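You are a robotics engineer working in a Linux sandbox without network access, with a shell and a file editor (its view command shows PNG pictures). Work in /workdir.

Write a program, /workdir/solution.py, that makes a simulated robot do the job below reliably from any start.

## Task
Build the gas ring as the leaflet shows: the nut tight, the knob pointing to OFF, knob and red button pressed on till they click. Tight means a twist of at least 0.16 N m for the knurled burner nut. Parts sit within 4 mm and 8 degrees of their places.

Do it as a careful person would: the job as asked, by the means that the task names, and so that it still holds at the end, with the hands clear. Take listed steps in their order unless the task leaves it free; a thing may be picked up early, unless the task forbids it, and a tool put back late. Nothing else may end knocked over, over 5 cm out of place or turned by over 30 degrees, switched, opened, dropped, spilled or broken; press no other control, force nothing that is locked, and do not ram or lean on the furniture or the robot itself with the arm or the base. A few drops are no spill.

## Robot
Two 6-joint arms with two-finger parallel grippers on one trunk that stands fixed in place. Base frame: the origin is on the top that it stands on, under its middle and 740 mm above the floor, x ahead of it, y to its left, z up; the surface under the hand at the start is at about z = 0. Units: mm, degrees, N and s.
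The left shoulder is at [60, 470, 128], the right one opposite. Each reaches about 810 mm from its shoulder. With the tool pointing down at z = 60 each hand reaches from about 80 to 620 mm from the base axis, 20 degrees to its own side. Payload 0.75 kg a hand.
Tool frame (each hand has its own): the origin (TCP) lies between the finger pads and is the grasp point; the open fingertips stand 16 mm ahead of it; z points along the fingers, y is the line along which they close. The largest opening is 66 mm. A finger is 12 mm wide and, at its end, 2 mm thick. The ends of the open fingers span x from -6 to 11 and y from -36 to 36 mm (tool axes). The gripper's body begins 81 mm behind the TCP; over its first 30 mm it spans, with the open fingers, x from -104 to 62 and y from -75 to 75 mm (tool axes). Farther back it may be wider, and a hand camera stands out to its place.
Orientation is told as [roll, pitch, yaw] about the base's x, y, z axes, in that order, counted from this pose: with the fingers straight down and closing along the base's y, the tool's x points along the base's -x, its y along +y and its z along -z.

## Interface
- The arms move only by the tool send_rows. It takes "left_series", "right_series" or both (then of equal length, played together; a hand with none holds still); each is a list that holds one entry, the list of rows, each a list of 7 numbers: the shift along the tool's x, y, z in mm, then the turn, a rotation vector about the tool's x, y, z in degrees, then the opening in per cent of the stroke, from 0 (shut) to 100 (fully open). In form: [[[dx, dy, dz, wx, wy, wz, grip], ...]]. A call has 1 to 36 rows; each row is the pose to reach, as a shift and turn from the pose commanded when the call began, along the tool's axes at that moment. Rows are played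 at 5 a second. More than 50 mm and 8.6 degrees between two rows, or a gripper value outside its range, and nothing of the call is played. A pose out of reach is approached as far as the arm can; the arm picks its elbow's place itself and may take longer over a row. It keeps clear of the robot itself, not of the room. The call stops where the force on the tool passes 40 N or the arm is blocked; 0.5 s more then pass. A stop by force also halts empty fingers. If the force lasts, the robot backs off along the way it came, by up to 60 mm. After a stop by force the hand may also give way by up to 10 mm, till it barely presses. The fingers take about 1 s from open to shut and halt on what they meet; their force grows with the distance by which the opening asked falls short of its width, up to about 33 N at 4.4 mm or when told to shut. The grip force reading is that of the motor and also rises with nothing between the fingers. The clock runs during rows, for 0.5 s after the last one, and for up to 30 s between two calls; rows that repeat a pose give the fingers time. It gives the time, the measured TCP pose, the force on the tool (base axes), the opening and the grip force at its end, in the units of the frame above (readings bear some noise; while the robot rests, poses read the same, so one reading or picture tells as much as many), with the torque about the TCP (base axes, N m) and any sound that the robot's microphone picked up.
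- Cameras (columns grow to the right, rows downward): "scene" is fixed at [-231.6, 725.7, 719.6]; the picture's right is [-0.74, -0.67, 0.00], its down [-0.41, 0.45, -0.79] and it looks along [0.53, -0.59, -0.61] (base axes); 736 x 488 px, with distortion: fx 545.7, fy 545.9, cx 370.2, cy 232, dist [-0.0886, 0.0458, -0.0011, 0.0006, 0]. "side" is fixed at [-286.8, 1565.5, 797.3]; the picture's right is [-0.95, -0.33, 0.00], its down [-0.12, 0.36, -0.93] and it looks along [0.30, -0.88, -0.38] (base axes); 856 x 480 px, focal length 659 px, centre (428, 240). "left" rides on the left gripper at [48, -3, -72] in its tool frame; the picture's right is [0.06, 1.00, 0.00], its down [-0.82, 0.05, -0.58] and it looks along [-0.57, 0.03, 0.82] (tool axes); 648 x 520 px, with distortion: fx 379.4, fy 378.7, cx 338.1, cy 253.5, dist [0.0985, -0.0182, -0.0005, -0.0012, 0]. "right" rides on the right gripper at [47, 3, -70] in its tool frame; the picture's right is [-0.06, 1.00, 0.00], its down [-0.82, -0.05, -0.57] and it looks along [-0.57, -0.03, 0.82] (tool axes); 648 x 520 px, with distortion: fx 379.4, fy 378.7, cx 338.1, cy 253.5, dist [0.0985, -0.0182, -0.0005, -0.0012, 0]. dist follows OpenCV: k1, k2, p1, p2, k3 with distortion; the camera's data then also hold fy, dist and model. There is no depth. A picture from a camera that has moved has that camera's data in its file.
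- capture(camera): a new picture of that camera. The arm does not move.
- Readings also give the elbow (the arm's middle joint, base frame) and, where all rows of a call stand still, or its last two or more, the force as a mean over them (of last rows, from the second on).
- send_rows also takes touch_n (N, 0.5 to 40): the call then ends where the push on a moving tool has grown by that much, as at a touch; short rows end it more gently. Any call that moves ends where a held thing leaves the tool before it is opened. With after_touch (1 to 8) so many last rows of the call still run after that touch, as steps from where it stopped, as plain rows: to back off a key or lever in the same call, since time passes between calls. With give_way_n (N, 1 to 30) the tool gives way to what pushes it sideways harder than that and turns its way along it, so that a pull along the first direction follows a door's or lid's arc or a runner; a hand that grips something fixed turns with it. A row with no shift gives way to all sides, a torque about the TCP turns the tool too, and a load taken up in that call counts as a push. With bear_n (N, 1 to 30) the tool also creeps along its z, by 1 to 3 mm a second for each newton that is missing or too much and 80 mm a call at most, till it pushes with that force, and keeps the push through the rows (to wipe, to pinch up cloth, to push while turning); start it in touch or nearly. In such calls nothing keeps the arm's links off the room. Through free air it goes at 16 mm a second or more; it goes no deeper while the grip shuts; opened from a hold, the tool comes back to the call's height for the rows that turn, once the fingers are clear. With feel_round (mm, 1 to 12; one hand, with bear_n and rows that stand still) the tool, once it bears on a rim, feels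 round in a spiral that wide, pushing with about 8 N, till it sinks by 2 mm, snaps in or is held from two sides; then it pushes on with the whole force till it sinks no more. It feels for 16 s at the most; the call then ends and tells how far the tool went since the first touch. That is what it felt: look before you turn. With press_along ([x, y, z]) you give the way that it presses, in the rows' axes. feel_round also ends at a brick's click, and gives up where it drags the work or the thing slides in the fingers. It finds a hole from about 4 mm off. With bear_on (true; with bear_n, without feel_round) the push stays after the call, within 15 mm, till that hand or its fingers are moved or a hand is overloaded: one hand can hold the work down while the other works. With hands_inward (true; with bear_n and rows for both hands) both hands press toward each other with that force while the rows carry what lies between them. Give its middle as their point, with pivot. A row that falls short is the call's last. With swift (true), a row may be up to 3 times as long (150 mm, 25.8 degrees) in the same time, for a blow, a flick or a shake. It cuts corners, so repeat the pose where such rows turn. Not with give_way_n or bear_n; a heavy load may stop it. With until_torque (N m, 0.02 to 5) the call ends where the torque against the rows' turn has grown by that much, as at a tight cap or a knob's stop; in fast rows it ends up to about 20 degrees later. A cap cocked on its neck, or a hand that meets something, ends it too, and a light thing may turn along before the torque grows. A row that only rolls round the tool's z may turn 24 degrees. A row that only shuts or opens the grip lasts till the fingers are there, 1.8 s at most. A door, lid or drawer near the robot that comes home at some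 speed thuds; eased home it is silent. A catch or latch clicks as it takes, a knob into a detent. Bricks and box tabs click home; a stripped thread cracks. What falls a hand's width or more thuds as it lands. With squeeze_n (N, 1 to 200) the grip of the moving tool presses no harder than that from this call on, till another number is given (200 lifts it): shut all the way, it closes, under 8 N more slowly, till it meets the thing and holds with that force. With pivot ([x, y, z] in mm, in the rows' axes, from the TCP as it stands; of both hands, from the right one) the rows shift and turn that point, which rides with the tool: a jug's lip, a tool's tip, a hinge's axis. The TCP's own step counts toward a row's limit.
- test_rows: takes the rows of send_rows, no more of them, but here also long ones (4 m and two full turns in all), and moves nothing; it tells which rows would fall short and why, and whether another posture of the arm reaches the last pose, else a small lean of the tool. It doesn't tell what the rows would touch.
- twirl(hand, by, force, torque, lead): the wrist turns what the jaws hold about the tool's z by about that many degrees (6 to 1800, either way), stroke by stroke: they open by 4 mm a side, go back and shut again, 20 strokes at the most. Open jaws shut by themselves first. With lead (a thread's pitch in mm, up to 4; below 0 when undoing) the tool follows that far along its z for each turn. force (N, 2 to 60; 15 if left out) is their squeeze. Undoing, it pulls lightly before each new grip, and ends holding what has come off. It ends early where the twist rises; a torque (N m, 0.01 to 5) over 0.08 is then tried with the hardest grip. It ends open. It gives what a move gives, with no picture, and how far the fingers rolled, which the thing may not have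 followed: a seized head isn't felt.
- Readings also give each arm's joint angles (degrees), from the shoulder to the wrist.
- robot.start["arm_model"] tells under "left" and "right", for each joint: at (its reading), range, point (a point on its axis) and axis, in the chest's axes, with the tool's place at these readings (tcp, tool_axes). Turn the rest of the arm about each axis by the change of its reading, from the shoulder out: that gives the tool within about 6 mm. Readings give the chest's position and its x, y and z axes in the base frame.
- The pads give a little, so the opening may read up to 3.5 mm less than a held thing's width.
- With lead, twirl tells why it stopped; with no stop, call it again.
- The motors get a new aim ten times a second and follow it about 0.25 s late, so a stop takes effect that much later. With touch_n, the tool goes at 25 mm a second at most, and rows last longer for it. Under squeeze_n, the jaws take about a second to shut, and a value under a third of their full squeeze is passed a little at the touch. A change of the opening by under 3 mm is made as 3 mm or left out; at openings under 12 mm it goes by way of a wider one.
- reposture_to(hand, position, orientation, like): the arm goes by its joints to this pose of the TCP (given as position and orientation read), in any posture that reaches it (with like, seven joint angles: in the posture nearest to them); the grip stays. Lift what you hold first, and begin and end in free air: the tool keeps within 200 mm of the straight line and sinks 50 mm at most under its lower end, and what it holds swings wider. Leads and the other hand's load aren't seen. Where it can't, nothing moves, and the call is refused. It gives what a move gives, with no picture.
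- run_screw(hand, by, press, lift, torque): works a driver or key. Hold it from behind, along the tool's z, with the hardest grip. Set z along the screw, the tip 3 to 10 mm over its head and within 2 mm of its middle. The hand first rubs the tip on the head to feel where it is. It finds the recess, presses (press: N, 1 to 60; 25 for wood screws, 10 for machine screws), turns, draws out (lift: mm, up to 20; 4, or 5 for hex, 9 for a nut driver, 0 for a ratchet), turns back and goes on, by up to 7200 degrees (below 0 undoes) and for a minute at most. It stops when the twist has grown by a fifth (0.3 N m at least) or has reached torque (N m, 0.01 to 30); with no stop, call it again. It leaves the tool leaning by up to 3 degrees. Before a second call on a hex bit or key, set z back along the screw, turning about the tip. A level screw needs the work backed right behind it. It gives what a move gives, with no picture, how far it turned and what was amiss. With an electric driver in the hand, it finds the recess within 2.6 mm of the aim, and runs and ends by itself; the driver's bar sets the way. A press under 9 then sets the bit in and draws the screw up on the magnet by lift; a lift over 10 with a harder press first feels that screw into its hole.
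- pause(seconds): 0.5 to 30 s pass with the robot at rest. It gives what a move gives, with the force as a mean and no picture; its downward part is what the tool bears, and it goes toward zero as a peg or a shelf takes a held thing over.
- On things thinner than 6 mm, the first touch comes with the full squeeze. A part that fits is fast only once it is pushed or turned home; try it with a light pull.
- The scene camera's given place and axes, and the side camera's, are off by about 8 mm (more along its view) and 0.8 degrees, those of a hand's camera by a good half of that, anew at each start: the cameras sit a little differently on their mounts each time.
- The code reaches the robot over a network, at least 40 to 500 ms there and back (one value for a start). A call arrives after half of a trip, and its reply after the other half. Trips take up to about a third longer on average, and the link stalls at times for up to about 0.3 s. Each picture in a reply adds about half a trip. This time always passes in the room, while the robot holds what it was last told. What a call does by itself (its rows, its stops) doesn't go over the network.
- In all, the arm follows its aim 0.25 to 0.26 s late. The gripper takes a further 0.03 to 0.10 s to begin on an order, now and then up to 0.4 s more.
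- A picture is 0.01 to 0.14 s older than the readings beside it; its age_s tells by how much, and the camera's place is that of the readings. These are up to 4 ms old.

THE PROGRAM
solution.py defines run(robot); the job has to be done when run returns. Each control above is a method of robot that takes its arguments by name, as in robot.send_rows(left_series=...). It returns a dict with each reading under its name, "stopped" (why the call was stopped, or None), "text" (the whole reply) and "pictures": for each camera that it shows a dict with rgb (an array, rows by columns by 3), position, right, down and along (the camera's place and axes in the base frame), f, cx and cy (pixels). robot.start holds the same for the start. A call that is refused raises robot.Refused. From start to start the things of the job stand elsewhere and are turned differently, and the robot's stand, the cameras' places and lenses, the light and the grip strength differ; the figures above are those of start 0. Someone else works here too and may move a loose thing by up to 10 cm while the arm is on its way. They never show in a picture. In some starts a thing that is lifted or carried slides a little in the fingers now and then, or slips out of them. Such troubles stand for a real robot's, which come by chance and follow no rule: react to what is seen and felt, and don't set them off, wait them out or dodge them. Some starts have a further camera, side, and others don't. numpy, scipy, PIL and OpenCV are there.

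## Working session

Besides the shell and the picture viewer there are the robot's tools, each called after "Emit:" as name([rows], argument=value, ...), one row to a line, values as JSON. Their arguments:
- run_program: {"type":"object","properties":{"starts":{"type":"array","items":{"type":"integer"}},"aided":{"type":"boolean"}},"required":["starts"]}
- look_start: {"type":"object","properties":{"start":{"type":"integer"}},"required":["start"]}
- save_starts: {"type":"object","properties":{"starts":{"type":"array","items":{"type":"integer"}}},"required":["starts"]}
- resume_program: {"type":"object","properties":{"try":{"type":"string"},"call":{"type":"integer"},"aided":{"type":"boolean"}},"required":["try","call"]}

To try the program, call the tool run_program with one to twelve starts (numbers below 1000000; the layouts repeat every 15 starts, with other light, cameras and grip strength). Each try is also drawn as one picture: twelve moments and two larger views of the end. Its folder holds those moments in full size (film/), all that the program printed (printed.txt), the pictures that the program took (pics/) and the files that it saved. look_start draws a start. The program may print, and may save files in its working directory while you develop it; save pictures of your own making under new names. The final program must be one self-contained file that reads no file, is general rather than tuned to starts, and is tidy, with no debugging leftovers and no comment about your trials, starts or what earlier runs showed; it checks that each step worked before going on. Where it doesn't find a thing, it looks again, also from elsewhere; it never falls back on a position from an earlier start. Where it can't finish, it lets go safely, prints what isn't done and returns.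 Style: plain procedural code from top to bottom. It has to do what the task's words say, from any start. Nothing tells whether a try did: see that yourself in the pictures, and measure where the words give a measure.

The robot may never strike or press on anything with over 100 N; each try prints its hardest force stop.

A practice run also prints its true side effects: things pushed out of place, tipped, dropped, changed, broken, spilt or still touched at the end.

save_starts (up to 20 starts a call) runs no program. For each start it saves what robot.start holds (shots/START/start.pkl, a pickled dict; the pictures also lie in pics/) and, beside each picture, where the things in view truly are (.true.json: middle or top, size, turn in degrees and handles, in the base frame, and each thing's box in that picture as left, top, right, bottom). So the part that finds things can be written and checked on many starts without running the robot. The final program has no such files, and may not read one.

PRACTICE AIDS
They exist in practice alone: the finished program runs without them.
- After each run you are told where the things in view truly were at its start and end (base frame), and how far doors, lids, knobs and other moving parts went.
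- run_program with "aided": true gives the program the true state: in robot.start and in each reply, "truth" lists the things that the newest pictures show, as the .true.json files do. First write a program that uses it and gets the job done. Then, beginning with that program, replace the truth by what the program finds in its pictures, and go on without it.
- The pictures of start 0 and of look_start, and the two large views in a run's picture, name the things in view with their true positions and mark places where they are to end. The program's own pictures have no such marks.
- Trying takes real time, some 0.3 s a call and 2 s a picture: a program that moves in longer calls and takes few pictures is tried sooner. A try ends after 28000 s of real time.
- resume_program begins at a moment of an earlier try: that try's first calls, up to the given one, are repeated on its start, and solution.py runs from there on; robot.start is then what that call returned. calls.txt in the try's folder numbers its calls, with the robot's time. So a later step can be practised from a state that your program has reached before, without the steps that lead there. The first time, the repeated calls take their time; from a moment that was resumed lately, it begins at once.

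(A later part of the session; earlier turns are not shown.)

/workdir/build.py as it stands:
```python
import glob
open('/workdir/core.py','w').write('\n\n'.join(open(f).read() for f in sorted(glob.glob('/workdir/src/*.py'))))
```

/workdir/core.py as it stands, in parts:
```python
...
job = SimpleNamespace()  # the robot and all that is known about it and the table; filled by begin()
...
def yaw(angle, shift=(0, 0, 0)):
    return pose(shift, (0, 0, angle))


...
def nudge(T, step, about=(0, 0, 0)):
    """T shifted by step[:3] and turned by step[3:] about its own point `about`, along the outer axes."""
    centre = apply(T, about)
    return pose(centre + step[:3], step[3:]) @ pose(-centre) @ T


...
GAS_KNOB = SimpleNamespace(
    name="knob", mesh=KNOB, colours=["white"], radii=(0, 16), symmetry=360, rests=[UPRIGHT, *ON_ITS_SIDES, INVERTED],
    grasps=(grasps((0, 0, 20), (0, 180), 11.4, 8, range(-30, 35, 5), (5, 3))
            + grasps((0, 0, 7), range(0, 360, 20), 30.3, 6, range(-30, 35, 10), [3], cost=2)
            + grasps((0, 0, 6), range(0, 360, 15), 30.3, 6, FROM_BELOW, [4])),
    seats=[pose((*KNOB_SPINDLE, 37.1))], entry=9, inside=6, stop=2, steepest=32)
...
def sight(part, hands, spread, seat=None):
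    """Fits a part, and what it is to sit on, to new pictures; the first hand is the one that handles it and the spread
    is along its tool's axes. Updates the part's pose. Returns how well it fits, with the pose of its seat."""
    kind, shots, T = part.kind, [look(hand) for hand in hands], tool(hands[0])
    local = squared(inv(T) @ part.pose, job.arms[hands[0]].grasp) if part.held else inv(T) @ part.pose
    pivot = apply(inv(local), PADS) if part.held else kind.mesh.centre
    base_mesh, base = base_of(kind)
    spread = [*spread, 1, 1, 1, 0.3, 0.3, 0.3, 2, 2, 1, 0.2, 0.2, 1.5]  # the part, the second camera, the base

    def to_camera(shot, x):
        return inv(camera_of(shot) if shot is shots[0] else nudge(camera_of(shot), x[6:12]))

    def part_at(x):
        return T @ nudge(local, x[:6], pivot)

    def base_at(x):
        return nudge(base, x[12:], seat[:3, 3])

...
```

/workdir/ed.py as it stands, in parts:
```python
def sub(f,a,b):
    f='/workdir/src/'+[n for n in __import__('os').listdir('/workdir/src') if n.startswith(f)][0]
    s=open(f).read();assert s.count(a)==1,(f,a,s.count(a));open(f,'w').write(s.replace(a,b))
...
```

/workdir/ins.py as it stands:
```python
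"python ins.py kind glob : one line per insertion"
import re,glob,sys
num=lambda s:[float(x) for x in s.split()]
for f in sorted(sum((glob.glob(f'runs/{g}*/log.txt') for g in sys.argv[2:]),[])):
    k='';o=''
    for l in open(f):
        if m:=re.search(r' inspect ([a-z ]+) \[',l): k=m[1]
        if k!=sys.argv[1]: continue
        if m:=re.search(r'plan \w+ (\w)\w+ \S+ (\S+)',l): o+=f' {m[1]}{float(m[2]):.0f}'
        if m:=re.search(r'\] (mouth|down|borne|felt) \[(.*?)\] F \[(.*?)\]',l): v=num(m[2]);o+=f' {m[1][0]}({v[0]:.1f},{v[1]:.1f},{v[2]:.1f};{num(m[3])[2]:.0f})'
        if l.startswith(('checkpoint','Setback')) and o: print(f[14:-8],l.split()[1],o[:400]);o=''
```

```bash
cd /workdir && cat src/a_run.py && cat src/7_parts.py
```

```text
# ---------------------------------------------------------------- the job

ATTEMPTS = 8  # for each part


def begin(robot):
    vars(job).clear()
    job.robot, job.stand, job.mat, job.seat = robot, None, None, None
    job.parts, job.scenery, job.clicks = [], [], 0
    job.arms = {hand: SimpleNamespace(offsets=np.zeros(6), sag=np.zeros(6), play=PLAY, adrift=False, opening=STROKE,
                                      mount=None, tones=[], load=None) for hand in HANDS}
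    take_readings(robot.start)
    for hand, arm in job.arms.items():
        arm.command = arm.joints
        look(hand)


def views_of(centre, distance, turns, slant=30):
    """Pictures of a point from these sides, by the nearer empty hand if it can take them."""
    shots = []
    for hand, turn in itertools.product(sorted(HANDS, key=lambda hand: norm(centre - SHOULDER[hand])), turns):
        if len(shots) < len(turns) and not job.arms[hand].load and (shot := view(hand, centre, distance, turn, slant)):
            shots.append(shot)
    return shots


def inspect(part):
    """Measures a loose part from near by. Returns whether it is there."""
    kind, centre, distance = part.kind, middle_of(part), 200 + 1.2 * part.kind.radii[1]
    shots = views_of(centre, distance, (35, -35))
    found = measure(kind, shots, centre, 30, part) if shots else None
    if shots and (not found or found.agreement < 0.68):
        centre = middle_of(found or part)
        shots = views_of(centre, distance, (-60, 0, 60)) or shots
        finds = [measure(kind, shots, centre, 30, part), measure_askew(kind, shots, centre, part)]
        note('usual or askew', *[f and f.score for f in finds])
        found = max(filter(None, finds), key=lambda found: found.score + 0.08 * (found is finds[0]), default=None)
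    if found:
        part.pose = found.pose
        if kind is RED_BUTTON:
            part.pose = right_way_round(part, shots + views_of(middle_of(part), 160, [0], 10 + 30 * abs(part.pose[2, 2])))
        for s in shots: note('inspect' if s is shots[0] else None, part.kind.name, found.pose[:3, 3], 180 - tilt_of(found.pose), found.agreement, found.contrast, shot=s, mesh=part.kind.mesh, M=inv(camera_of(s)) @ found.pose, tag='inspect')
        tell(part)
    for s in shots * (not found): note('not found', part.kind.name, centre, shot=s)
    return bool(found)


def inspect_stand():
    """Measures the stand and the cross on it anew, in case they have been moved."""
    known, finds = job.stand, []
    shots = views_of(apply(known, (-40, 0, 45)), 310, (30, -30))
    if not shots:
        return
    guesses = (slide_to_colours(shots, STAND, known @ yaw(angle), 100)[0] for angle in (0, 12, -12, 24, -24, 36, -36))
    for T in itertools.chain([known], guesses):
        follow_base(STAND, job.stand, T)
        x, agreement = fit_near_or_far([(shot, STAND, lambda x, M=inv(camera_of(shot)): M @ nudge(job.stand, x),
                                         screens_for(shot, None, STAND)) for shot in shots], [8, 8, 1, 0.3, 0.3, 5])
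        finds.append((pooled(agreement), nudge(job.stand, x)))
        note('stand', pooled(agreement), step_between(known, finds[-1][1]))
        if pooled(agreement) > 0.62:
            break
    follow_base(STAND, job.stand, max([(0.5, known), *finds], key=lambda found: found[0])[1])
    for cross in [part for part in job.parts if part.kind is BURNER_CROSS and part.seat is not None]:
        found = fit_part(BURNER_CROSS, shots, cross.pose, [1, 1, 0.5, 0.3, 0.3, 6], cross)
        note('cross', found.agreement, step_between(cross.pose, found.pose))
        if found.agreement > 0.5:
            follow_base(CROSS, cross.pose, found.pose)


def searches(place):
    """Ever wider series of pictures in which to look for a part, beginning around its last place if it had one."""
    if place is not None:
        yield views_of(np.r_[place[:2], 20], 330, (45, 0, -45))
    for aside in (0, 40, -40):
        yield survey("left", aside) + survey("right", aside)


def seek(kind):
    """A loose part of this kind, newly measured; if none is known, or it is gone, it is searched for."""
    last = next((part for part in job.parts if part.kind is kind and part.seat is None), None)
    if last and inspect(last):
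        return last
    job.parts = [part for part in job.parts if part is not last]
    for shots in searches(middle_of(last) if last else None):
        known = [part for part in job.parts if part.kind is kind or part.seat is not None]
        for s in shots: note(None, shot=s, tag='search')
        for found in find_all(shots, [kind], known)[:3] if shots else []:
            if inspect(found) and not overlaps(found, known, stand=False):
                job.parts = [found] + [part for part in job.parts if not overlaps(found, [part], stand=False)]
                return found
    raise Unfinished(f"no loose {kind.name} was found")


def sits(kind, miss):
    """Whether a part that is so far from its place sits in it, though it may have yet to be screwed or pressed."""
    return norm(miss[:2]) < 4 and -4 < miss[2] < 3.5 + kind.stop and norm(miss[3:5]) < 8 and abs(miss[5]) < 6


def put_in(part, hand, seat):
    """Puts the held part in its seat, lets go and makes sure that it sits."""
    kind, hand = part.kind, carry(hand, seat)
    clicks = job.clicks
    hands = insert(hand, seat)
    part.clicked = job.clicks > clicks
    let_go(hand)
    part.pose = rise(kind.stop) @ nearest_turn(base_of(kind)[1] @ seat, part.pose, kind.symmetry)
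    seen = sight(part, hands, [3] * 6, seat)
    if seen.agreement < 0.45 or not sits(kind, seen.miss):
        raise Setback(f"the {kind.name} is not seen to sit in its place")


def is_in(part, seat):
    goal = nearest_turn(base_of(part.kind)[1] @ seat, part.pose, part.kind.symmetry)
    return sits(part.kind, step_between(goal, part.pose))


def within_reach(part, seat):
    """Whether a part can be taken to a seat without being put down on the way."""
    return first_hold(part, part.pose, base_of(part.kind)[1] @ seat)[0] < ROUNDABOUT


def choose(kind):
    """The next part of this kind and the seat for it. Where the loose part cannot be taken to an empty seat, one that
    has been fitted may move over and leave its own seat to it."""
    part, seats = seek(kind), [seat for each, seat in empty_seats() if each is kind]
    for suits, seat in itertools.product((is_in, within_reach), seats):
        if suits(part, seat):
            return part, seat
    for twin in job.parts:
        if twin.kind is kind and twin.seat is not None and within_reach(part, twin.seat) and within_reach(twin, seats[0]):
            return twin, seats[0]
    return part, seats[0]


def install(kind):
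    """Fits a part of this kind, going on from wherever an earlier attempt has left it."""
    hand = next((hand for hand in HANDS if job.arms[hand].load), None)
    if hand:
        part = job.arms[hand].load
    else:
        part, job.seat = choose(kind)
    if hand or not is_in(part, job.seat):
        put_in(part, hand or pick(part, base_of(kind)[1] @ job.seat), job.seat)
    if kind is BURNER_NUT:
        tighten(part)
    if kind in PRESSED and not part.clicked:
        press_home(part)
    part.seat = job.seat


def free_hands(keep=False):
    """Backs the hands out of what they were doing; a held part is put down unless it is to be kept."""
    for hand, arm in job.arms.items():
        if arm.load:
            move(hand, rise(40) @ tool(hand), 6, free=False)
        elif arm.opening < STROKE:
            withdraw(hand, arm.width)
        if arm.load and not keep:
            set_aside(hand)


def fill(kind):
    for attempt in range(ATTEMPTS):
        try:
            free_hands(keep=attempt % 3 > 0)
            if attempt > 0:
                inspect_stand()
            return install(kind)
        except Setback as trouble:
            print(f"Setback: {trouble}.")
    raise Unfinished(f"the {kind.name} could not be fitted")


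def empty_seats():
    return [(kind, seat) for kind in KINDS for seat in kind.seats if not any(part.seat is seat for part in job.parts)]


def assemble():
    """Fills the empty seats in the leaflet's order; each takes two moves at the most."""
    for kind in KINDS:
        for _ in range(2 * len(kind.seats)):
            if any(each is kind for each, _ in empty_seats()):
                fill(kind)
                checkpoint(str(13 - len(empty_seats())))


def review():
    """Looks at the parts that lie open on the stand; one that has left its seat counts as loose again."""
    inspect_stand()
    shots = [shot for hand in HANDS for turn in (25, -25) if (shot := view(hand, apply(job.stand, (-40, 0, 60)), 300, turn, 25))]
    for part in [part for part in job.parts if part.seat is not None and part.kind in KINDS[3:]]:
        seeing = best_shots(shots, middle_of(part))
        found = fit_part(part.kind, seeing, part.pose, [2, 2, 1, 1.5, 1.5, 3], part) if seeing else None
        note('review', part.kind.name, *([found.agreement, step_between(part.pose, found.pose)] if found else []))
        if not (found and found.agreement > 0.55 and is_in(found, part.seat)) and not (inspect(part) and is_in(part, part.seat)):
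            part.seat, part.clicked = None, False


def prepare():
    """Calibrates the cameras, maps the table and finds the parts."""
    for _ in range(3):
        try:
            shots = calibrate()
            map_table(shots)
            return take_stock(shots)
        except Setback as trouble:
            print(f"Setback: {trouble}.")
    raise Unfinished("the stand could not be measured")


def stand_back():
    """Leaves both hands empty, open and clear of the work."""
    for _ in range(3):
        try:
            free_hands()
            return all([go_home(hand) for hand in HANDS])
        except (Setback, Unfinished, job.robot.Refused) as trouble:
            print(f"Setback: {trouble}.")
    return False


def run(robot):
    begin(robot)
    try:
        prepare()
        checkpoint('0')
        assemble()
        review()
        assemble()
    except (Setback, Unfinished, robot.Refused) as trouble:
        print(f"Stopped: {trouble}.")
    if not stand_back():
        print("Not done: the hands could not be taken back.")
    undone = [kind.name for kind, _ in empty_seats()]
    print(f"Not done: {', '.join(undone)}." if undone else "The gas ring is built.")
# ---------------------------------------------------------------- finding the parts

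UPRIGHT, INVERTED, LYING = np.eye(4), pitch(180), pitch(90)
ON_ITS_SIDES = [pose(turn=(90, 0, 0)), pose(turn=(-90, 0, 0))]


def grasps(centre, spins, width, gap, tilts, beyond=(5, 2.5), ahead=3.0, cost=0.0, firm=True, axes=UPRIGHT):
    """Ways to hold a part about a centre: the fingers close across `width`, along the y of the axes turned by a spin,
    and are tilted about that line; their tips reach `beyond` the centre. Shallow grasps cost more, and only firm ones
    serve for putting the part in."""
    return [SimpleNamespace(pose=pose(centre) @ axes @ yaw(spin) @ pitch(tilt) @ FINGERS_DOWN @ pose((-ahead, 0, reach - 16)),
                            width=width, opening=min(width + 2 * gap, STROKE), cost=cost + (beyond[0] - reach) / 3, firm=firm)
            for spin in spins for tilt in tilts for reach in beyond]


ALL_ROUND, FROM_BELOW, SIDEWAYS = range(-180, 180, 10), range(75, 290, 15), (-120, -105, -90, -75, -60, 60, 75, 90, 105, 120)

# radii: the part's ring seen from above; symmetry: the turn after which it looks the same, 0 for any; rests: how it
# may lie; seats: its places on the stand or the cross; entry, inside and stop: how high over its seat it meets the mouth,
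# is past it, and stops unless it is screwed or pressed; steepest: the tilt of the hand allowed there.
DRIP_RING = SimpleNamespace(
    name="drip ring", mesh=RING, colours=["steel"], radii=(60, 106), symmetry=0, rests=[UPRIGHT, INVERTED],
    grasps=grasps((61.6, 0, 12), (90, 270), 3, 8, (-10, 0, 10), (6, 4)) + grasps((76.5, 0, 5), (90, 270), 33, 8, [180]),
    seats=[rise(49)], entry=23, inside=20.5, stop=0, steepest=12)
BURNER_CROSS = SimpleNamespace(
    name="cross", mesh=CROSS, colours=["rust"], radii=(0, 40), symmetry=90, rests=[UPRIGHT, INVERTED],
    grasps=grasps((0, 0, 10), [45], 52, 7, (-10, -5, 0, 5, 10, 170, 180, 190), (6, 4)),
    seats=[rise(36)], entry=17, inside=14.5, stop=0, steepest=12)
BURNER_NUT = SimpleNamespace(
    name="nut", mesh=NUT, colours=["brass"], radii=(0, 14), symmetry=0, rests=[UPRIGHT, LYING, INVERTED],
    grasps=grasps((0, 0, 9), [0], 28.4, 7, ALL_ROUND, (6, 4, 2), 0),
    seats=[rise(56)], entry=14, inside=11.5, stop=6, steepest=22)
BURNER_HEAD = SimpleNamespace(
    name="head", mesh=HEAD, colours=["grey", "black"], radii=(0, 16), symmetry=0, rests=[UPRIGHT, LYING, pitch(61), INVERTED],
    grasps=grasps((0, 0, 21), [0], 30.6, 5, ALL_ROUND),
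    seats=[pose(38 * heading(angle) + (0, 0, 8)) for angle in range(0, 360, 90)], entry=12, inside=8.5, stop=0, steepest=25)
PAN_SUPPORT = SimpleNamespace(
    name="support", mesh=SUPPORT, colours=["black"], radii=(0, 11), symmetry=360,
    rests=[UPRIGHT, pitch(-28), *ON_ITS_SIDES],
    grasps=(grasps((-2, 0, 35), (0, 180), 8.6, 8, range(-45, 50, 5), (7, 4))
            + grasps((-45, 0, 38), (0, 180), 8.6, 8, [*range(-40, 50, 10), *range(140, 230, 20)], [4], cost=4, firm=False)
            + grasps((0, 0, 10), (90, 270), 19.8, 7, FROM_BELOW, (3, 1.5), firm=False)
            + grasps((0, 0, 8), (0, 180), 8.6, 8, FROM_BELOW, [5], cost=1, firm=False)
            + grasps((-28, 0, 37), (90, 270), 14.5, 7, SIDEWAYS, (3, 1.5), cost=3, firm=False, axes=LYING)
            + grasps((-55, 0, 38.5), (90, 270), 11, 7, SIDEWAYS, (3, 1.5), cost=5, firm=False, axes=LYING)),
    seats=[yaw(angle) @ pose((123.3, 0, 58.6)) for angle in SOCKET_ANGLES], entry=21.4, inside=16.5, stop=0, steepest=46)
GAS_KNOB = SimpleNamespace(
    name="knob", mesh=KNOB, colours=["white"], radii=(0, 16), symmetry=360, rests=[UPRIGHT, *ON_ITS_SIDES, INVERTED],
    grasps=(grasps((0, 0, 20), (0, 180), 11.4, 8, range(-30, 35, 5), (5, 3))
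            + grasps((0, 0, 7), range(0, 360, 20), 30.3, 6, range(-30, 35, 10), [3], cost=2)
            + grasps((0, 0, 6), range(0, 360, 15), 30.3, 6, FROM_BELOW, [4])),
    seats=[pose((*KNOB_SPINDLE, 37.1))], entry=9, inside=6, stop=2, steepest=32)
RED_BUTTON = SimpleNamespace(
    name="button", mesh=BUTTON, colours=["red"], radii=(0, 10), symmetry=0, rests=[UPRIGHT, LYING, INVERTED],
    grasps=grasps((0, 0, 11), [0], 18.3, 7, ALL_ROUND, (6, 3)) + grasps((0, 0, 5), [0], 18.3, 7, FROM_BELOW, (4, 2)),
    seats=[pose((*BUTTON_SPINDLE, 37.1))], entry=9, inside=6, stop=2, steepest=32)
KINDS = [DRIP_RING, BURNER_CROSS, BURNER_NUT, BURNER_HEAD, PAN_SUPPORT, GAS_KNOB, RED_BUTTON]  # in the leaflet's order
PRESSED = (GAS_KNOB, RED_BUTTON)
RESTING, ASKEW = [5, 5, 2, 4, 4, 8], [8, 8, 8, 15, 15, 15]  # how far a part's pose may be from a first guess


def set_down(mesh, turned, place):
    """The mesh, turned so, resting on the mat or the table with its centre over the place."""
    T = pose(np.r_[place[:2], 0] - apply(turned, mesh.centre)) @ turned
    return rise(-above_ground(apply(T, mesh.cloud)).min()) @ T


def resting_ways(kind, place):
    """For each way in which a part may rest at a place, flat or over the mat's edge, its turns about the vertical."""
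    leans = [np.eye(4)]
    outside = off_the_mat(np.r_[place[:2], 0])
    for axis in (0, 1):
        if abs(outside[axis]) < kind.radii[1] + 8 and outside[1 - axis] < 10:
            outward = job.mat[:3, axis] * np.sign((np.r_[place[:2], 0] - job.mat[:3, 3]) @ job.mat[:3, axis])
            steepest = np.degrees(np.arctan2(MAT_TOP, 0.8 * kind.radii[1]))
            leans += [pose(turn=np.cross((0, 0, 1), outward) * steepest * share) for share in (0.55, 1)]
    for number, rest in enumerate(kind.rests):
        period = kind.symmetry if abs(rest[2, 2]) > 0.9 else 360
        for lean in leans if number == 0 else leans[:1]:
            yield [lean @ yaw(angle) @ rest for angle in np.arange(0, max(period, 1), 12)]


def screens_for(shot, but, base=None):
    """The things of known pose that may hide a part, or the base that it sits on, in a shot."""
    things = [(STAND, job.stand), (MAT_FITTINGS, job.mat)]
    things += [(part.kind.mesh, part.pose) for part in job.parts if (part.seat is not None or part.held) and part is not but]
    beside = other(shot.hand)
    if norm(tool(beside)[:3, 3] - home(beside)[:3, 3]) > 40:
        things.append((fingers(round(job.arms[beside].width, 1)), tool(beside)))
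    return [(mesh, inv(camera_of(shot)) @ T) for mesh, T in things if mesh is not base]


def fit_part(kind, shots, T, spread, but=None):
    """Fits a part near T to the shots. Tells its pose, the share of its edges that agree, and how its colours match."""
    mesh = kind.mesh
    terms = [(shot, mesh, lambda x, M=inv(camera_of(shot)): M @ nudge(T, x, mesh.centre), screens_for(shot, but))
             for shot in shots]
    x, agreement = fit_near_or_far(terms, spread)
    T = nudge(T, x, mesh.centre)
    matches = [match_colours(shot, mesh, T, 0) for shot in shots]
    votes, contrast = np.mean([(match.votes, match.contrast) for match in matches], axis=0)
    agreement, votes = np.array([pooled(agreement), votes]) * ports_agree(shots, mesh, T)
    return SimpleNamespace(kind=kind, pose=T, agreement=agreement, votes=votes, contrast=contrast, score=agreement + contrast)


def measure(kind, shots, place, span, known=None):
    """The best pose of a part of this kind near a place, among all the ways it may lie, or None."""
    finds = [fit_part(kind, shots, known.pose, RESTING, known)] if known else []
    for turns in resting_ways(kind, place):
        tries = [slide_to_colours(shots, kind.mesh, set_down(kind.mesh, turned, place), span) for turned in turns]
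        for T, votes in sorted(tries, key=lambda found: -found[1])[:3]:
            if votes > 0.7 * max([found.votes for found in finds], default=0):
                finds.append(fit_part(kind, shots, T, RESTING, known))
    most = max([1.0] + [found.votes for found in finds])

    def merit(found):
        afloat = abs(above_ground(apply(found.pose, kind.mesh.cloud)).min())
        return found.votes / most + found.agreement + 0.05 * (found.pose[2, 2] > 0.8) - np.clip(afloat - 4, 0, 6) / 20

    best = max(finds, key=merit, default=None)
    return best if best and best.agreement > 0.4 and best.score > 0.9 else None


def measure_askew(kind, shots, place, known=None):
    """The same for a part that may lean on something in any way; this takes far longer."""
    count = {0: 200, 90: 500, 360: 1500}[kind.symmetry]
    turns = [pose(turn=turn) for turn in Rotation.random(count, random_state=0).as_rotvec(degrees=True)]
    tries = [slide_to_colours(shots, kind.mesh, pose(place) @ turned @ pose(-kind.mesh.centre), 36, level=False) for turned in turns]
    finds = [fit_part(kind, shots, T, ASKEW, known) for T, _ in sorted(tries, key=lambda found: -found[1])[:16]]
    best = fit_part(kind, shots, max(finds, key=lambda found: found.score).pose, ASKEW, known)
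    note('askew', np.array(sorted(f.score for f in finds))[::-1], best.agreement, best.contrast)
    return best if best.agreement > 0.55 and best.score > 1.05 else None


def right_way_round(part, shots):
    """The pose of a part whose ends look much alike, or the same end for end if its outline fits more closely so."""
    mesh = part.kind.mesh

    def misfit(shot, T):
        edges = match_edges(shot, mesh, inv(camera_of(shot)) @ fit_part(part.kind, [shot], T, RESTING, part).pose, 3)
        misses = np.where(edges.found, np.minimum(edges.offsets ** 2, 1.5), 1.5)[edges.rim]
        return misses.sum() / (len(misses) + 1)

    poses = part.pose, part.pose @ nudge(UPRIGHT, (0, 0, 0, 0, 180, 0), mesh.centre)
    note('ends', np.array([[misfit(shot, T) for shot in shots] for T in poses]))
    return min(poses, key=lambda T: sum(misfit(shot, T) for shot in shots) * (1 - 0.1 * T[2, 2]))


def best_shots(shots, point, count=3):
    """The shots that show a point and its surroundings best."""
    around = np.array([point + radius * heading(angle) for angle in range(0, 360, 45) for radius in (8, 18)])
    clear = np.array([clearness(shot, around) for shot in shots])
    merits = clear.mean(1) ** 3 * (clear.min(1) > 0) / [norm(camera_of(shot)[:3, 3] - point) ** 2 for shot in shots]
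    return [shots[k] for k in np.argsort(-merits)[:count] if merits[k] > merits.max() / 6]


def likely_places(kind, shots, height):
    """Places where the shots show something of the kind's colour and size at that height, best first."""
    colour = np.nan_to_num(np.fmax.reduce([top_view(shots, name, height) for name in kind.colours]))
    ground = np.nan_to_num(top_view(shots, "mat", height) + top_view(shots, "wood", height))
    inner, outer = kind.radii
    distance = 3 * norm(np.indices((81, 81)) - 40, axis=0)
    on, around = (distance >= inner) & (distance <= outer), (distance > outer + 3) & (distance < outer + 14)
    response = cv2.filter2D(colour, -1, on / on.sum()) - 0.4 * cv2.filter2D(colour + 1 - ground, -1, around / around.sum())
    peaks = (response == cv2.dilate(response, np.ones((9, 9), np.uint8))) & (response > 0.08) & job.table
    return [np.r_[place, height] for place in GRID[peaks][np.argsort(-response[peaks])]]


def distances(points, parts, stand=True):
    """How far each point is from these parts and the stand."""
    clouds = [apply(job.stand, STAND.cloud)] * stand + [apply(part.pose, part.kind.mesh.cloud) for part in parts]
    return cKDTree(np.concatenate([np.zeros((0, 3)), *clouds])).query(points)[0]


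def overlaps(part, parts, stand=True):
    """Whether a part would take up room that belongs to one of these parts, or to the stand."""
    core = apply(part.pose, 0.8 * part.kind.mesh.cloud + 0.2 * part.kind.mesh.centre)
    return np.mean(distances(core, parts, stand) < 5) > 0.12


def middle_of(part):
    return apply(part.pose, part.kind.mesh.centre)


def on_table(point):
    cell = np.round((point[:2] - GRID[0, 0]) / 3).astype(int)
    return (cell >= 0).all() and (cell < job.table.shape).all() and job.table[tuple(cell)]


def in_holders(shots):
    """The supports that the shots show standing in the mat's holders."""
    finds = [fit_part(PAN_SUPPORT, seeing, job.mat @ pose(place), RESTING) for place in SUPPORT_HOLDERS
             if (seeing := best_shots(shots, apply(job.mat, place + SUPPORT.centre)))]
    return [found for found in finds if found.score > 1.1]


def find_all(shots, kinds, known):
    """The parts of these kinds that the shots show on the table besides the known ones, the plainest first."""
    finds, apart = in_holders(shots) if PAN_SUPPORT in kinds else [], []
    for kind in kinds:
        heights = {round(0.8 * np.ptp(apply(rest, kind.mesh.vertices)[:, 2]) / 10) * 10 + 4 for rest in kind.rests}
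        for place in [place for height in heights for place in likely_places(kind, shots, height)[:5 + 4 * len(kind.seats)]]:
            seeing = best_shots(shots, place)
            if seeing and distances(place, known + [found for found in finds if found.score > 1.3]) > 12:
                finds += filter(None, [measure(kind, seeing, place, 45 if kind is PAN_SUPPORT else 15)])
    for found in sorted(finds, key=lambda found: -found.score):
        if on_table(middle_of(found)) and not overlaps(found, known + apart):
            apart.append(found)
    return [SimpleNamespace(kind=found.kind, pose=found.pose, score=found.score, held=False, seat=None, clicked=False, refused=[])
            for found in apart]


def missing(kind):
    return sum(part.kind is kind for part in job.parts) < len(kind.seats)


def take_stock(shots):
    """Lists the parts that the shots show plainly; while some are missing, the table is looked over from other sides."""
    for aside in (0, 40, -40):
        if kinds := list(filter(missing, KINDS)):
            for part in find_all(survey("left", aside) + survey("right", aside) if aside else shots, kinds, job.parts):
                note('stock' if aside else None, part.kind.name, middle_of(part), part.score)
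                if part.score > 1.08 and missing(part.kind):
                    job.parts.append(part)


def map_table(shots):
    """Marks the free table top and enters the leaflet, the wall and the mat's holders as obstacles."""
    ground = np.nan_to_num(top_view(shots, "wood", 0)) + np.nan_to_num(top_view(shots, "mat", MAT_TOP))
    top = np.concatenate([patch for patch in patches(ground > 0.5) if len(patch) > 1000])
    near, far = np.percentile(top[:, 0], [0.2, 99.8])
    behind_arms = (GRID[..., 0] < SHOULDER["left"][0]) & (np.abs(GRID[..., 1]) > SHOULDER["left"][1] - 70)
    job.table = (GRID[..., 0] > max(near, -100)) & (GRID[..., 0] < far) & ~behind_arms
    for x, y, radius in [(0, 0, 55)] + [(x, y, 108) for x, y, _ in SHOULDER.values()]:
        job.table &= norm(GRID - (x, y), axis=2) > radius
    job.scenery = [shape(block("other", far, far + 1, -700, 700, 0, 400)).cloud[::40],
                   apply(job.mat, np.r_[MAT_FITTINGS.cloud, MAT_BORDER])]
    behind = job.table & (off_the_mat(np.dstack([GRID, ground]))[..., 0] > 0) & (GRID[..., 0] > job.mat[0, 3])
    paper = patches(behind & (np.fmax(top_view(shots, "white", 0), top_view(shots, "steel", 0)) > 0.5) & (ground < 0.3))
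    if paper and len(paper[0]) > 1500:
        foot = np.percentile(paper[0][:, 0], 0.5)
        sides = np.percentile(paper[0][paper[0][:, 0] < foot + 25, 1], [0, 100])
        job.scenery.append(shape(block("other", 0, 1, *sides, 0, 330, pitch(35, (foot, 0, 0)))).cloud[::8])
        job.table &= ~((GRID[..., 0] > foot) & (np.abs(GRID[..., 1] - sides.mean()) < np.ptp(sides) / 2 + 10))
```

```bash
cd /workdir && cat src/3_arms.py
```

```text
# ---------------------------------------------------------------- arms

SHOULDER = {"left": np.array([60.0, 470, 128]), "right": np.array([60.0, -470, 128])}
UPPER_ARM, FOREARM, WRIST_TO_TCP = (60.0, 0, 300), 300.0, 199.7
JOINT_LOW, JOINT_HIGH = np.array([-165, -98, 26, -150, 10, -168]), np.array([165, 66, 172, 150, 121, 168])
PLAY = np.array([0.14, 0.95, 0.35, 0.14, 0.2, 0.17])  # about how far each joint trails its command
MOST_SAG = np.array([0.8, 3.0, 2.5, 1.5, 2.0, 1.5])  # and how far its weight may pull it off
STIFFNESS = np.array([2.3, 4.5, 5.0, 1.4, 1.75, 0.5])  # N m for each degree that a joint is commanded beyond its angle
ELBOW_ROOM, HAND_ROOM = 205, 125  # how far the elbow and the hand may swing out from the shoulder toward a side wall
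HEADROOM = 550  # how high the wrist may rise toward the shelf
FINGERS_DOWN = pitch(180)
STROKE = 66.0


class Unfinished(Exception):
    """The job cannot go on."""


class Setback(Exception):
    """A step has gone wrong, and can be tried again."""


def side_of(hand):
    return 1 if hand == "left" else -1


def other(hand):
    return "right" if hand == "left" else "left"


def forward(hand, q):
    elbow = yaw(q[0], SHOULDER[hand]) @ pitch(q[1]) @ pitch(q[2], UPPER_ARM)
    return elbow @ yaw(q[3], (0, 0, FOREARM)) @ pitch(q[4]) @ yaw(q[5]) @ rise(WRIST_TO_TCP)


def joints_for(hand, T):
    """Joint angles for one tool pose or a stack of them; beyond its reach the elbow is stretched."""
    wrist = T[..., :3, 3] - T[..., :3, 2] * WRIST_TO_TCP - SHOULDER[hand]
    upper, crook = norm(UPPER_ARM), np.arctan2(UPPER_ARM[0], UPPER_ARM[2])
    waist = np.arctan2(wrist[..., 1], wrist[..., 0])
    bend = np.arccos(np.clip(((wrist ** 2).sum(-1) - upper ** 2 - FOREARM ** 2) / (2 * upper * FOREARM), -1, 1))
    lean = (np.arctan2(norm(wrist[..., :2], axis=-1), wrist[..., 2])
            - np.arctan2(FOREARM * np.sin(bend), upper + FOREARM * np.cos(bend)))
    forearm = Rotation.from_euler("ZY", np.stack([waist, lean + bend], -1)).as_matrix()
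    M = forearm.swapaxes(-1, -2) @ T[..., :3, :3]
    return np.degrees(np.stack([waist, lean - crook, bend + crook, np.arctan2(M[..., 1, 2], M[..., 0, 2]),
                                np.arccos(np.clip(M[..., 2, 2], -1, 1)), np.arctan2(M[..., 2, 1], -M[..., 2, 0])], -1))


def joint_room(hand, T):
    """Degrees left to the nearest limit of the joints or of the room at true tool poses; below zero they are out of reach."""
    q, wrist = joints_for(hand, T), T[..., :3, 3] - T[..., :3, 2] * WRIST_TO_TCP
    elbow_out = side_of(hand) * UPPER_ARM[2] * np.sin(np.radians(q[..., :2])).prod(-1)
    hand_out = np.maximum(*(side_of(hand) * (y - SHOULDER[hand][1]) for y in (T[..., 1, 3], wrist[..., 1])))
    space = np.minimum.reduce([ELBOW_ROOM - elbow_out, HAND_ROOM - hand_out, HEADROOM - wrist[..., 2]])
    read = q - job.arms[hand].offsets
    return np.minimum(np.minimum(read - JOINT_LOW, JOINT_HIGH - read).min(-1), space / 2)


def loading(q):
    """How friction grows in the joints as the arm reaches out."""
    reach = 305 * np.sin(np.radians(q[1] + 11)) + FOREARM * np.sin(np.radians(q[1] + q[2]))
    return np.array([1, 0.2 + 0.0024 * reach, 1, 1, 1, 1])


def tool(hand):
    """Where the tool truly is."""
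    arm = job.arms[hand]
    return forward(hand, arm.joints + arm.offsets)


def take_readings(reply):
    for hand, arm in job.arms.items():
        arm.read = pose(reply[hand + "_position"])
        arm.read[:3, :3] = Rotation.from_euler("xyz", reply[hand + "_orientation"], degrees=True).as_matrix()
        arm.read = arm.read @ FINGERS_DOWN
        arm.joints = joints_for(hand, arm.read)
        arm.posture, arm.width = list(reply[hand + "_joint angles"]), reply[hand + "_grip_width"]
        arm.force = np.array(reply[hand + "_wrist_force"])
        if arm.load:
            arm.load.pose = tool(hand) @ arm.seating
    job.clicks += any(sound in str(reply.get("heard")) for sound in ("click", "snap"))
    return reply


def rows_for(hand, commands):
    arm = job.arms[hand]
    origin, turn, rows = inv(forward(hand, arm.command)), np.zeros(3), []
    for step in [origin @ forward(hand, q) for q in commands]:
        short = turn_of(step)
        turn = min(short, short * (1 - 360 / max(norm(short), 1e-6)), key=lambda way: norm(way - turn))
        rows.append([*map(float, step[:3, 3]), *map(float, turn), 100 * arm.opening / STROKE])
    return rows


def in_short_steps(hand, commands):
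    """The commands, with more put between those that lie too far apart for one row."""
    steps = []
    for before, after in zip([job.arms[hand].command, *commands], commands):
        change = step_between(forward(hand, before), forward(hand, after))
        only_rolls = np.allclose(before[:5], after[:5])
        count = int(max(norm(change[:3]) / 45, norm(change[3:]) / (22 if only_rolls else 8))) + 1
        steps += list(np.linspace(before, after, count + 1)[1:])
    return steps


def send(hand, commands, opening=None, **options):
    """Plays commanded joint angles as rows. Returns the reply, with `done` if all of them were played."""
    arm, commands = job.arms[hand], in_short_steps(hand, commands)
    arm.opening = arm.opening if opening is None else float(np.clip(opening, 0, STROKE))
    for first in range(0, len(commands), 18):
        chunk = commands[first:first + 18]
        reply = take_readings(job.robot.send_rows(**{hand + "_series": [rows_for(hand, chunk)]}, **options))
        reply["done"] = not reply["stopped"] and "out of reach" not in reply["text"]
        arm.command = chunk[-1]
        if not reply["done"] or "bear_n" in options:
            arm.command, arm.adrift = arm.joints, True
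        if arm.load and arm.width < 0.4 * arm.grasp.width:
            part, arm.load = arm.load, None
            part.held = False
            raise Setback(f"the {part.kind.name} has slipped out of the fingers")
        if not reply["done"]:
            break
    return reply


def renew_command(hand):
    """After a stop the commanded pose is only roughly known; this sets it anew, which needs free air."""
    arm = job.arms[hand]
    T = forward(hand, arm.joints + arm.sag)
    orientation = Rotation.from_matrix((T @ FINGERS_DOWN)[:3, :3]).as_euler("xyz", degrees=True)
    try:
        reply = job.robot.reposture_to(hand=hand, position=T[:3, 3].tolist(), orientation=orientation.tolist(), like=arm.posture)
    except job.robot.Refused:
        return
    arm.command, arm.adrift = joints_for(hand, T), bool(reply["stopped"])
    note('renewed', hand, joints_for(hand, T) - arm.joints, reply['clock'])
    take_readings(reply)


def follow(hand, path, opening=None, free=True, **options):
    """Moves through true joint angles. Friction makes each joint trail its command and weight pulls it off, so it is
    commanded ahead by both; a move through free air brings them up to date."""
    arm = job.arms[hand]
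    start, lag, ways = arm.joints, arm.command - arm.joints, np.zeros(6)
    path, commands = np.array(path) - arm.offsets, []
    turned_up = lag > arm.sag
    for before, q in zip([start, *path], path):
        turning = np.abs(q - before) > 0.03
        ways = np.where(turning, np.sign(q - before), ways)
        lag = np.where(turning, arm.sag + ways * arm.play * loading(q), lag)
        commands.append(q + lag)
    reply = send(hand, commands + commands[-1:] * 2, opening, **options)
    if free and reply["done"]:
        miss = np.clip(path[-1] - arm.joints, -2, 2) * np.abs(ways)
        usual = np.clip(miss, -PLAY - 0.3, PLAY + 0.3)
        reversed_nearby = ((ways > 0) != turned_up) & (np.abs(path - start).max() < 8)
        play = np.clip(arm.play + 0.2 * ways * usual * reversed_nearby, 0.6 * PLAY, 1.4 * PLAY)
        sag = arm.sag + miss - 0.35 * usual + ways * (arm.play - play) * loading(path[-1])
        arm.sag, arm.play = np.clip(sag, -MOST_SAG, MOST_SAG), play
        arm.adrift = arm.adrift or (np.abs(sag) > MOST_SAG).any()
    return reply


def line(hand, start, end, pace):
    """Joint angles along a straight line, at most `pace` mm apart."""
    step = step_between(start, end)
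    count = int(max(norm(step[:3]) / pace, norm(step[3:]) / 6)) + 1
    return [joints_for(hand, nudge(start, step * (k + 1) / count)) for k in range(count)]


def move(hand, T, pace=20, opening=None, **options):
    return follow(hand, line(hand, tool(hand), T, pace), opening, **options)


def settle(hand, T, within=0.5):
    """Moves to T and corrects until the tool is over it; a small error in height is left alone."""
    for attempt in range(7):
        miss = step_between(T, tool(hand))
        if norm(miss[:2]) < within * (1 + attempt / 4) and abs(miss[2]) < 1.5 and norm(miss[3:]) < 0.7:
            return True
        held_up = attempt > 2 and norm(miss[:3]) > 7
        if held_up or not move(hand, rise(miss[2] - 0.3 if abs(miss[2]) < 1.2 else 0) @ T, 6)["done"]:
            return False
    return norm(step_between(T, tool(hand))[:3]) < 3


def arrive_from_above(hand, T, within):
    """Comes straight down to T, again and again until the tool ends right over it; friction then acts in the joints
    as it will on the way further down. Returns whether it has come near."""
    for attempt in range(6):
        path = line(hand, tool(hand), rise(7) @ T, 6) + [joints_for(hand, rise(height) @ T) for height in (7, 4, 2, 0)]
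        if not follow(hand, path)["done"]:
            return False
        miss = step_between(T, tool(hand))
        if norm(miss[:2]) < within * (1 + attempt / 4) and abs(miss[2]) < 2.5:
            return True
    return norm(miss[:2]) < 3


def grip(hand, opening, **options):
    """Opens or shuts the fingers and returns the width that they reach."""
    send(hand, [job.arms[hand].command] * 3, opening, **options)
    return job.arms[hand].width


def roll(hand, angle, pace=20, **options):
    """Turns the last joint alone to an angle. Returns whether it got there."""
    command = job.arms[hand].command
    count = int(abs(angle - command[5]) / pace) + 1
    return send(hand, list(np.linspace(command, np.r_[command[:5], angle], count + 1)[1:]), **options)["done"]


def bear_down(hand, force, rows=2, **options):
    """Presses straight down with a force."""
    return send(hand, [job.arms[hand].command] * rows, bear_n=force, press_along=(-tool(hand)[2, :3]).tolist(), **options)


def push_more(hand, force):
    """Adds a force, in the base's axes, to that with which the fingertips push on what they touch."""
    arm = job.arms[hand]
    tips = np.array([apply(forward(hand, arm.joints + arm.offsets + step), (3, 0, 16)) for step in np.eye(7, 6) / 10])
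    levers = (tips[:6] - tips[6]) / np.radians(0.1) / 1000
    return send(hand, [arm.command + levers @ force / STIFFNESS] * 3)


def swing(hand, start, end, height):
    """Tool poses along a move by the joints that rises to at least `height` between its ends."""
    q0, q1 = joints_for(hand, start), joints_for(hand, end)
    count = 2
    while True:
        even = np.linspace(0, 1, count + 1)
        shares = (even + even ** 2 * (3 - 2 * even)) / 2
        poses = np.array([forward(hand, q0 + (q1 - q0) * share) for share in shares])
        ramps = np.minimum(start[2, 3] + 700 * shares, end[2, 3] + 700 * (1 - shares))
        poses[:, 2, 3] = np.maximum(poses[:, 2, 3], np.minimum(ramps, height))
        steps = np.array([step_between(A, B) for A, B in zip(poses, poses[1:])])
        excess = max(norm(steps[:, :3], axis=1).max() / 32, norm(steps[:, 3:], axis=1).max() / 6.5)
        if excess <= 1:
            return poses[1:]
        count = int(count * excess) + 1
```

```bash
cd /workdir && cp -r src old/src_ctx10a && cat ed.py && cat res.py && cat full_dev.py && ls runs/041_start85 && grep -n "def fit_near_or_far" -A32 src/4_vision.py && grep -n "def fit\b\|def fit(" -A40 src/4_vision.py | head -70
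```

```text
def sub(f,a,b):
    f='/workdir/src/'+[n for n in __import__('os').listdir('/workdir/src') if n.startswith(f)][0]
    s=open(f).read();assert s.count(a)==1,(f,a,s.count(a));open(f,'w').write(s.replace(a,b))
def func(f,name,new):
    "replace a top-level function"
    import re
    f='/workdir/src/'+[n for n in __import__('os').listdir('/workdir/src') if n.startswith(f)][0]
    s=open(f).read();m=re.search(r'^def '+name+r'\(.*?(?=\n\n\n|\n?\Z)',s,re.S|re.M);assert m,name
    t=s[:m.start()]+new.strip('\n')+s[m.end():]
    open(f,'w').write(t.replace('\n\n\n\n\n\n','\n\n\n').rstrip('\n')+'\n')
"usage: python res.py RUN/ck_N nseats [extra code]  -> writes a resume script"
import sys
extra=sys.argv[3] if len(sys.argv)>3 else 'pass'
open('/workdir/solution.py','w').write(f'''import sys,os; sys.path.insert(0,'/workdir')
from harness import *
import core
def go(robot):
    restore(robot,'{sys.argv[1]}')
    {extra}
    try:
        for _ in range({sys.argv[2]}): core.fill(core.empty_seats()[0][0]);core.checkpoint(str(13-len(core.empty_seats())))
    except core.Unfinished as e: print('Stopped:',e)
    core.stand_back()
run=wrap(go,True)
''')
import sys,os; sys.path.insert(0,'/workdir')
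from harness import *
import core
run=wrap(core.run,True)
calls.txt
ck_0.pkl
ck_1.pkl
ck_10.pkl
ck_11.pkl
ck_12.pkl
ck_13.pkl
ck_2.pkl
ck_3.pkl
ck_4.pkl
ck_5.pkl
ck_6.pkl
ck_7.pkl
ck_8.pkl
ck_9.pkl
film
film.png
log.txt
pics
printed.txt
rec.pkl
solution.py
vis
226:def fit_near_or_far(terms, spread, start=None, other_starts=()):
227-    """The better of two fits: one that trusts the expected poses, and one that first seeks the rims by their colour.
228-    While a term agrees badly, the other starts are tried as well."""
229-    def merit(found):
230-        return found[1][:, 0] @ np.sqrt(found[1][:, 1])
231-
232-    best = max((fit(terms, spread, reaches, start) for reaches in [(6, 5, 4, 3, 3), (16, 12, 8, 6, 4, 3, 3)]), key=merit)
233-    for start in other_starts:
234-        if best[1][:, 0].min() < 0.65:
235-            found = fit(terms, spread, (12, 8, 6, 5, 4, 3, 3), np.r_[start, np.zeros(len(spread) - len(start))])
236-            best = found if merit(found) > 1.1 * merit(best) else best
237-    return best
238-
239-
240-def match_colours(shot, mesh, T, span):
241-    """Slides the mesh's coloured silhouette over the picture by up to `span` pixels. Tells the pixel of its centre
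242-    where it fits best, the area in square mm that speaks for it less that against it (votes), its whole area, and by
243-    how much its colours show more inside it than around it (contrast)."""
244-    M = inv(camera_of(shot)) @ T
245-    vertices, centre = apply(M, mesh.vertices), apply(M, mesh.centre)
246-    pixels = np.clip(project(shot.lens, vertices), -300, np.array(shot.blocked.shape[::-1]) + 300)
247-    corner = np.floor(pixels.min(0)).astype(int) - 6
248-    size = (np.ceil((pixels.max(0) - corner) / 2) + 4).astype(int)
249-    names, labels = np.unique(mesh.colours, return_inverse=True)
250-    quads, canvas = vertices[mesh.faces], np.zeros(2 * size[::-1], np.uint8)
251-    front = np.nonzero((quads[:, 0] * (mesh.normals @ M[:3, :3].T)).sum(1) < 0)[0]
252-    polygons = np.round((pixels - corner) * 16).astype(np.int32)[mesh.faces]
253-    for k in front[np.argsort(-norm(quads[front].mean(1), axis=1) + 100 * mesh.painted[front])]:
254-        cv2.fillConvexPoly(canvas, polygons[k], int(labels[k]) + 1, shift=4)
255-    canvas = canvas[::2, ::2]
256-    wanted = [corner[k] - span + 2 * np.arange(size[k] + span) for k in (1, 0)]
257-    window = np.ix_(*(np.clip(wanted[k], 0, shot.blocked.shape[k] - 1) for k in (0, 1)))
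258-    shown = ~shot.blocked[window] & (window[0] == wanted[0][:, None]) & (window[1] == wanted[1])
194:def fit(terms, spread, reaches, start=None):
195-    """Fits meshes to pictures. Each term is (shot, mesh, place, screens): place(x) gives the mesh's pose in the
196-    camera's axes for the unknowns x, which are expected within `spread` of zero. Returns x and, for each term,
197-    the share of its edge points that meet an edge of the picture, and their number."""
198-    spread = np.array(spread, float)
199-    x = np.zeros(len(spread)) if start is None else np.array(start, float)
200-    for reach in reaches:
201-        rows, misses, weights, agreement = [], [], [], []
202-        for shot, mesh, place, screens in terms:
203-            M = place(x)
204-            edges = match_edges(shot, mesh, M, reach, screens)
205-            agreement.append((np.sum(edges.found & (np.abs(edges.offsets) < 1.2)) / max(len(edges.found), 1),
206-                              len(edges.found)))
207-            points, pixels, normals = (v[edges.found] for v in (edges.points, edges.pixels, edges.normals))
208-            moved = np.array([apply(place(x + step), points) for step in 0.01 * np.eye(len(x))])
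209-            rows.append(((project(shot.lens, moved) - pixels) * normals).sum(2).T / 0.01)
210-            misses.append(edges.offsets[edges.found])
211-            weights.append(np.full(len(points), min(0.4, 60 / max(len(points), 1)) * (3 / max(reach, 3))))
212-        rows, misses, weights = np.concatenate(rows), np.concatenate(misses), np.concatenate(weights)
213-        step = np.zeros(len(x))
214-        for scale in np.array([1, 0.5, 0.3, 0.25, 0.25, 0.25]) * reach:
215-            weighted = rows.T * (weights / (1 + ((rows @ step - misses) / scale) ** 2))
216-            step = np.linalg.solve(weighted @ rows + np.diag(spread ** -2), weighted @ misses - x / spread ** 2)
217-        x = x + step
218-    return x, np.array(agreement)
219-
220-
221-def pooled(agreement):
222-    """The share of edge points that agree, over several terms of a fit."""
223-    return agreement[:, 0] @ agreement[:, 1] / (agreement[:, 1].sum() + 5)
224-
225-
226-def fit_near_or_far(terms, spread, start=None, other_starts=()):
227-    """The better of two fits: one that trusts the expected poses, and one that first seeks the rims by their colour.
228-    While a term agrees badly, the other starts are tried as well."""
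229-    def merit(found):
230-        return found[1][:, 0] @ np.sqrt(found[1][:, 1])
231-
232-    best = max((fit(terms, spread, reaches, start) for reaches in [(6, 5, 4, 3, 3), (16, 12, 8, 6, 4, 3, 3)]), key=merit)
233-    for start in other_starts:
234-        if best[1][:, 0].min() < 0.65:
```

```bash
cd /workdir && cat > /tmp/e.py <<'E'
from ed import *
sub('9','''    spread = [*spread, 1, 1, 1, 0.3, 0.3, 0.3, 2, 2, 1, 0.2, 0.2, 1.5]  # the part, the second camera, the base
''','''    spin = 6 if kind is GAS_KNOB and part.held and job.arms[hands[0]].width > 20 else 0.05  # held by its round skirt
    spread = [*spread, 1, 1, 1, 0.3, 0.3, 0.3, 2, 2, 1, 0.2, 0.2, 1.5, spin]  # with the second camera and the base
''')
sub('9','''        return T @ nudge(local, x[:6], pivot)
''','''        return T @ nudge(local, x[:6], pivot) @ yaw(x[18])
''')
sub('9','nudge(base, x[12:], seat[:3, 3])','nudge(base, x[12:18], seat[:3, 3])')
sub('3','''    job.clicks += any(sound in str(reply.get("heard")) for sound in ("click", "snap"))
''','''    heard = str(reply.get("heard"))
    job.clicks += ("click" in heard or "snap" in heard) - ("pop" in heard)
''')
E
PYTHONPATH=. python /tmp/e.py && python build.py && python res.py 041_start85/ck_11 1 && grep -n "checkpoint\|^ck" runs/041_start85/log.txt | tail -4; python ins.py knob 041 | tail -30
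```

```text
267:checkpoint 11 call 728
297:checkpoint 12 call 808
335:checkpoint 13 call 884
379:checkpoint 13 call 980
76 12  l1 l1 m(-0.5,-0.2,2.5;2)
84 12  l1 l1 m(0.3,0.5,2.6;3)
85 12  l29 l29 m(0.8,-0.8,8.6;11) f(0.3,-1.2,1.0;5)
85 13  l0 l0 m(0.4,-0.9,9.3;21) f(-0.4,-0.7,1.0;7)
86 the  l5 l5
86 12  l2 l2 m(-0.5,-2.2,10.3;19) m(-0.7,-0.1,1.7;2)
87 12  l19 l19 m(0.5,-0.3,2.8;4)
88 the  l9 l9 l0
88 12  l0 l0 m(-0.6,-0.2,1.6;3)
89 12  l4 l4 m(-0.5,-0.2,8.4;19) f(-0.9,0.3,0.8;-0)
91 12  l1 l1 m(-0.0,-0.2,1.9;2)
```

Emit:
resume_program(try="041_start85", call=728, aided=true)

```text
start 85: the program ran to its end; ended at 1307 s after 84 calls; force stops 0; side effects: none; picture: runs/042_start85/film.png
truly, at the start (base frame, mm): gas ring stand middle [290.0, 46.0, 48.0], turned -95.0 degrees; steel drip ring middle [342.0, 285.0, 21.0], turned -90.0 degrees; burner cross middle [149.0, -166.0, 17.0], turned 14.0 degrees; burner head middle [228.0, -369.0, 25.0], turned -1.0 degrees; burner head middle [303.0, -418.0, 17.0], turned -18.0 degrees; burner head middle [177.0, -372.0, 25.0], turned 13.0 degrees; burner head middle [456.0, -422.0, 17.0], turned -2.0 degrees; pan support middle [388.0, -160.0, 28.0], turned 0.0 degrees; pan support middle [388.0, -218.0, 29.0], turned 0.0 degrees; pan support middle [388.0, -276.0, 29.0], turned 0.0 degrees; pan support middle [388.0, -334.0, 29.0], turned 0.0 degrees; knurled burner nut middle [189.0, 210.0, 16.0], turned -90.0 degrees; gas knob middle [190.0, 450.0, 13.0], turned 163.0 degrees; igniter button middle [216.0, 263.0, 18.0], turned -96.0 degrees; green parts board middle [307.0, 20.0, 14.0], turned -90.0 degrees; gas ring leaflet middle [580.0, 105.0, 133.0], turned -90.0 degrees
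truly, at the end (base frame, mm): gas ring stand middle [290.0, 47.0, 48.0], turned -95.0 degrees; steel drip ring middle [317.0, 46.0, 70.0], turned -15.0 degrees; burner cross middle [317.0, 45.0, 54.0], turned -94.0 degrees; burner head middle [319.0, 83.0, 69.0], turned -53.0 degrees; burner head middle [314.0, 8.0, 69.0], turned -70.0 degrees; burner head middle [279.0, 48.0, 69.0], turned 155.0 degrees; burner head middle [354.0, 42.0, 69.0], turned -107.0 degrees; pan support middle [259.0, 112.0, 86.0], turned 130.0 degrees; pan support middle [249.0, -13.0, 86.0], turned -140.0 degrees; pan support middle [385.0, 103.0, 86.0], turned 40.0 degrees; pan support middle [375.0, -24.0, 86.0], turned -50.0 degrees; knurled burner nut middle [317.0, 44.0, 72.0], turned -3.0 degrees; gas knob middle [176.0, 56.0, 58.0], turned -97.0 degrees; igniter button middle [216.0, 263.0, 18.0], turned -96.0 degrees

cpu 10 calls 84 shots 13
```

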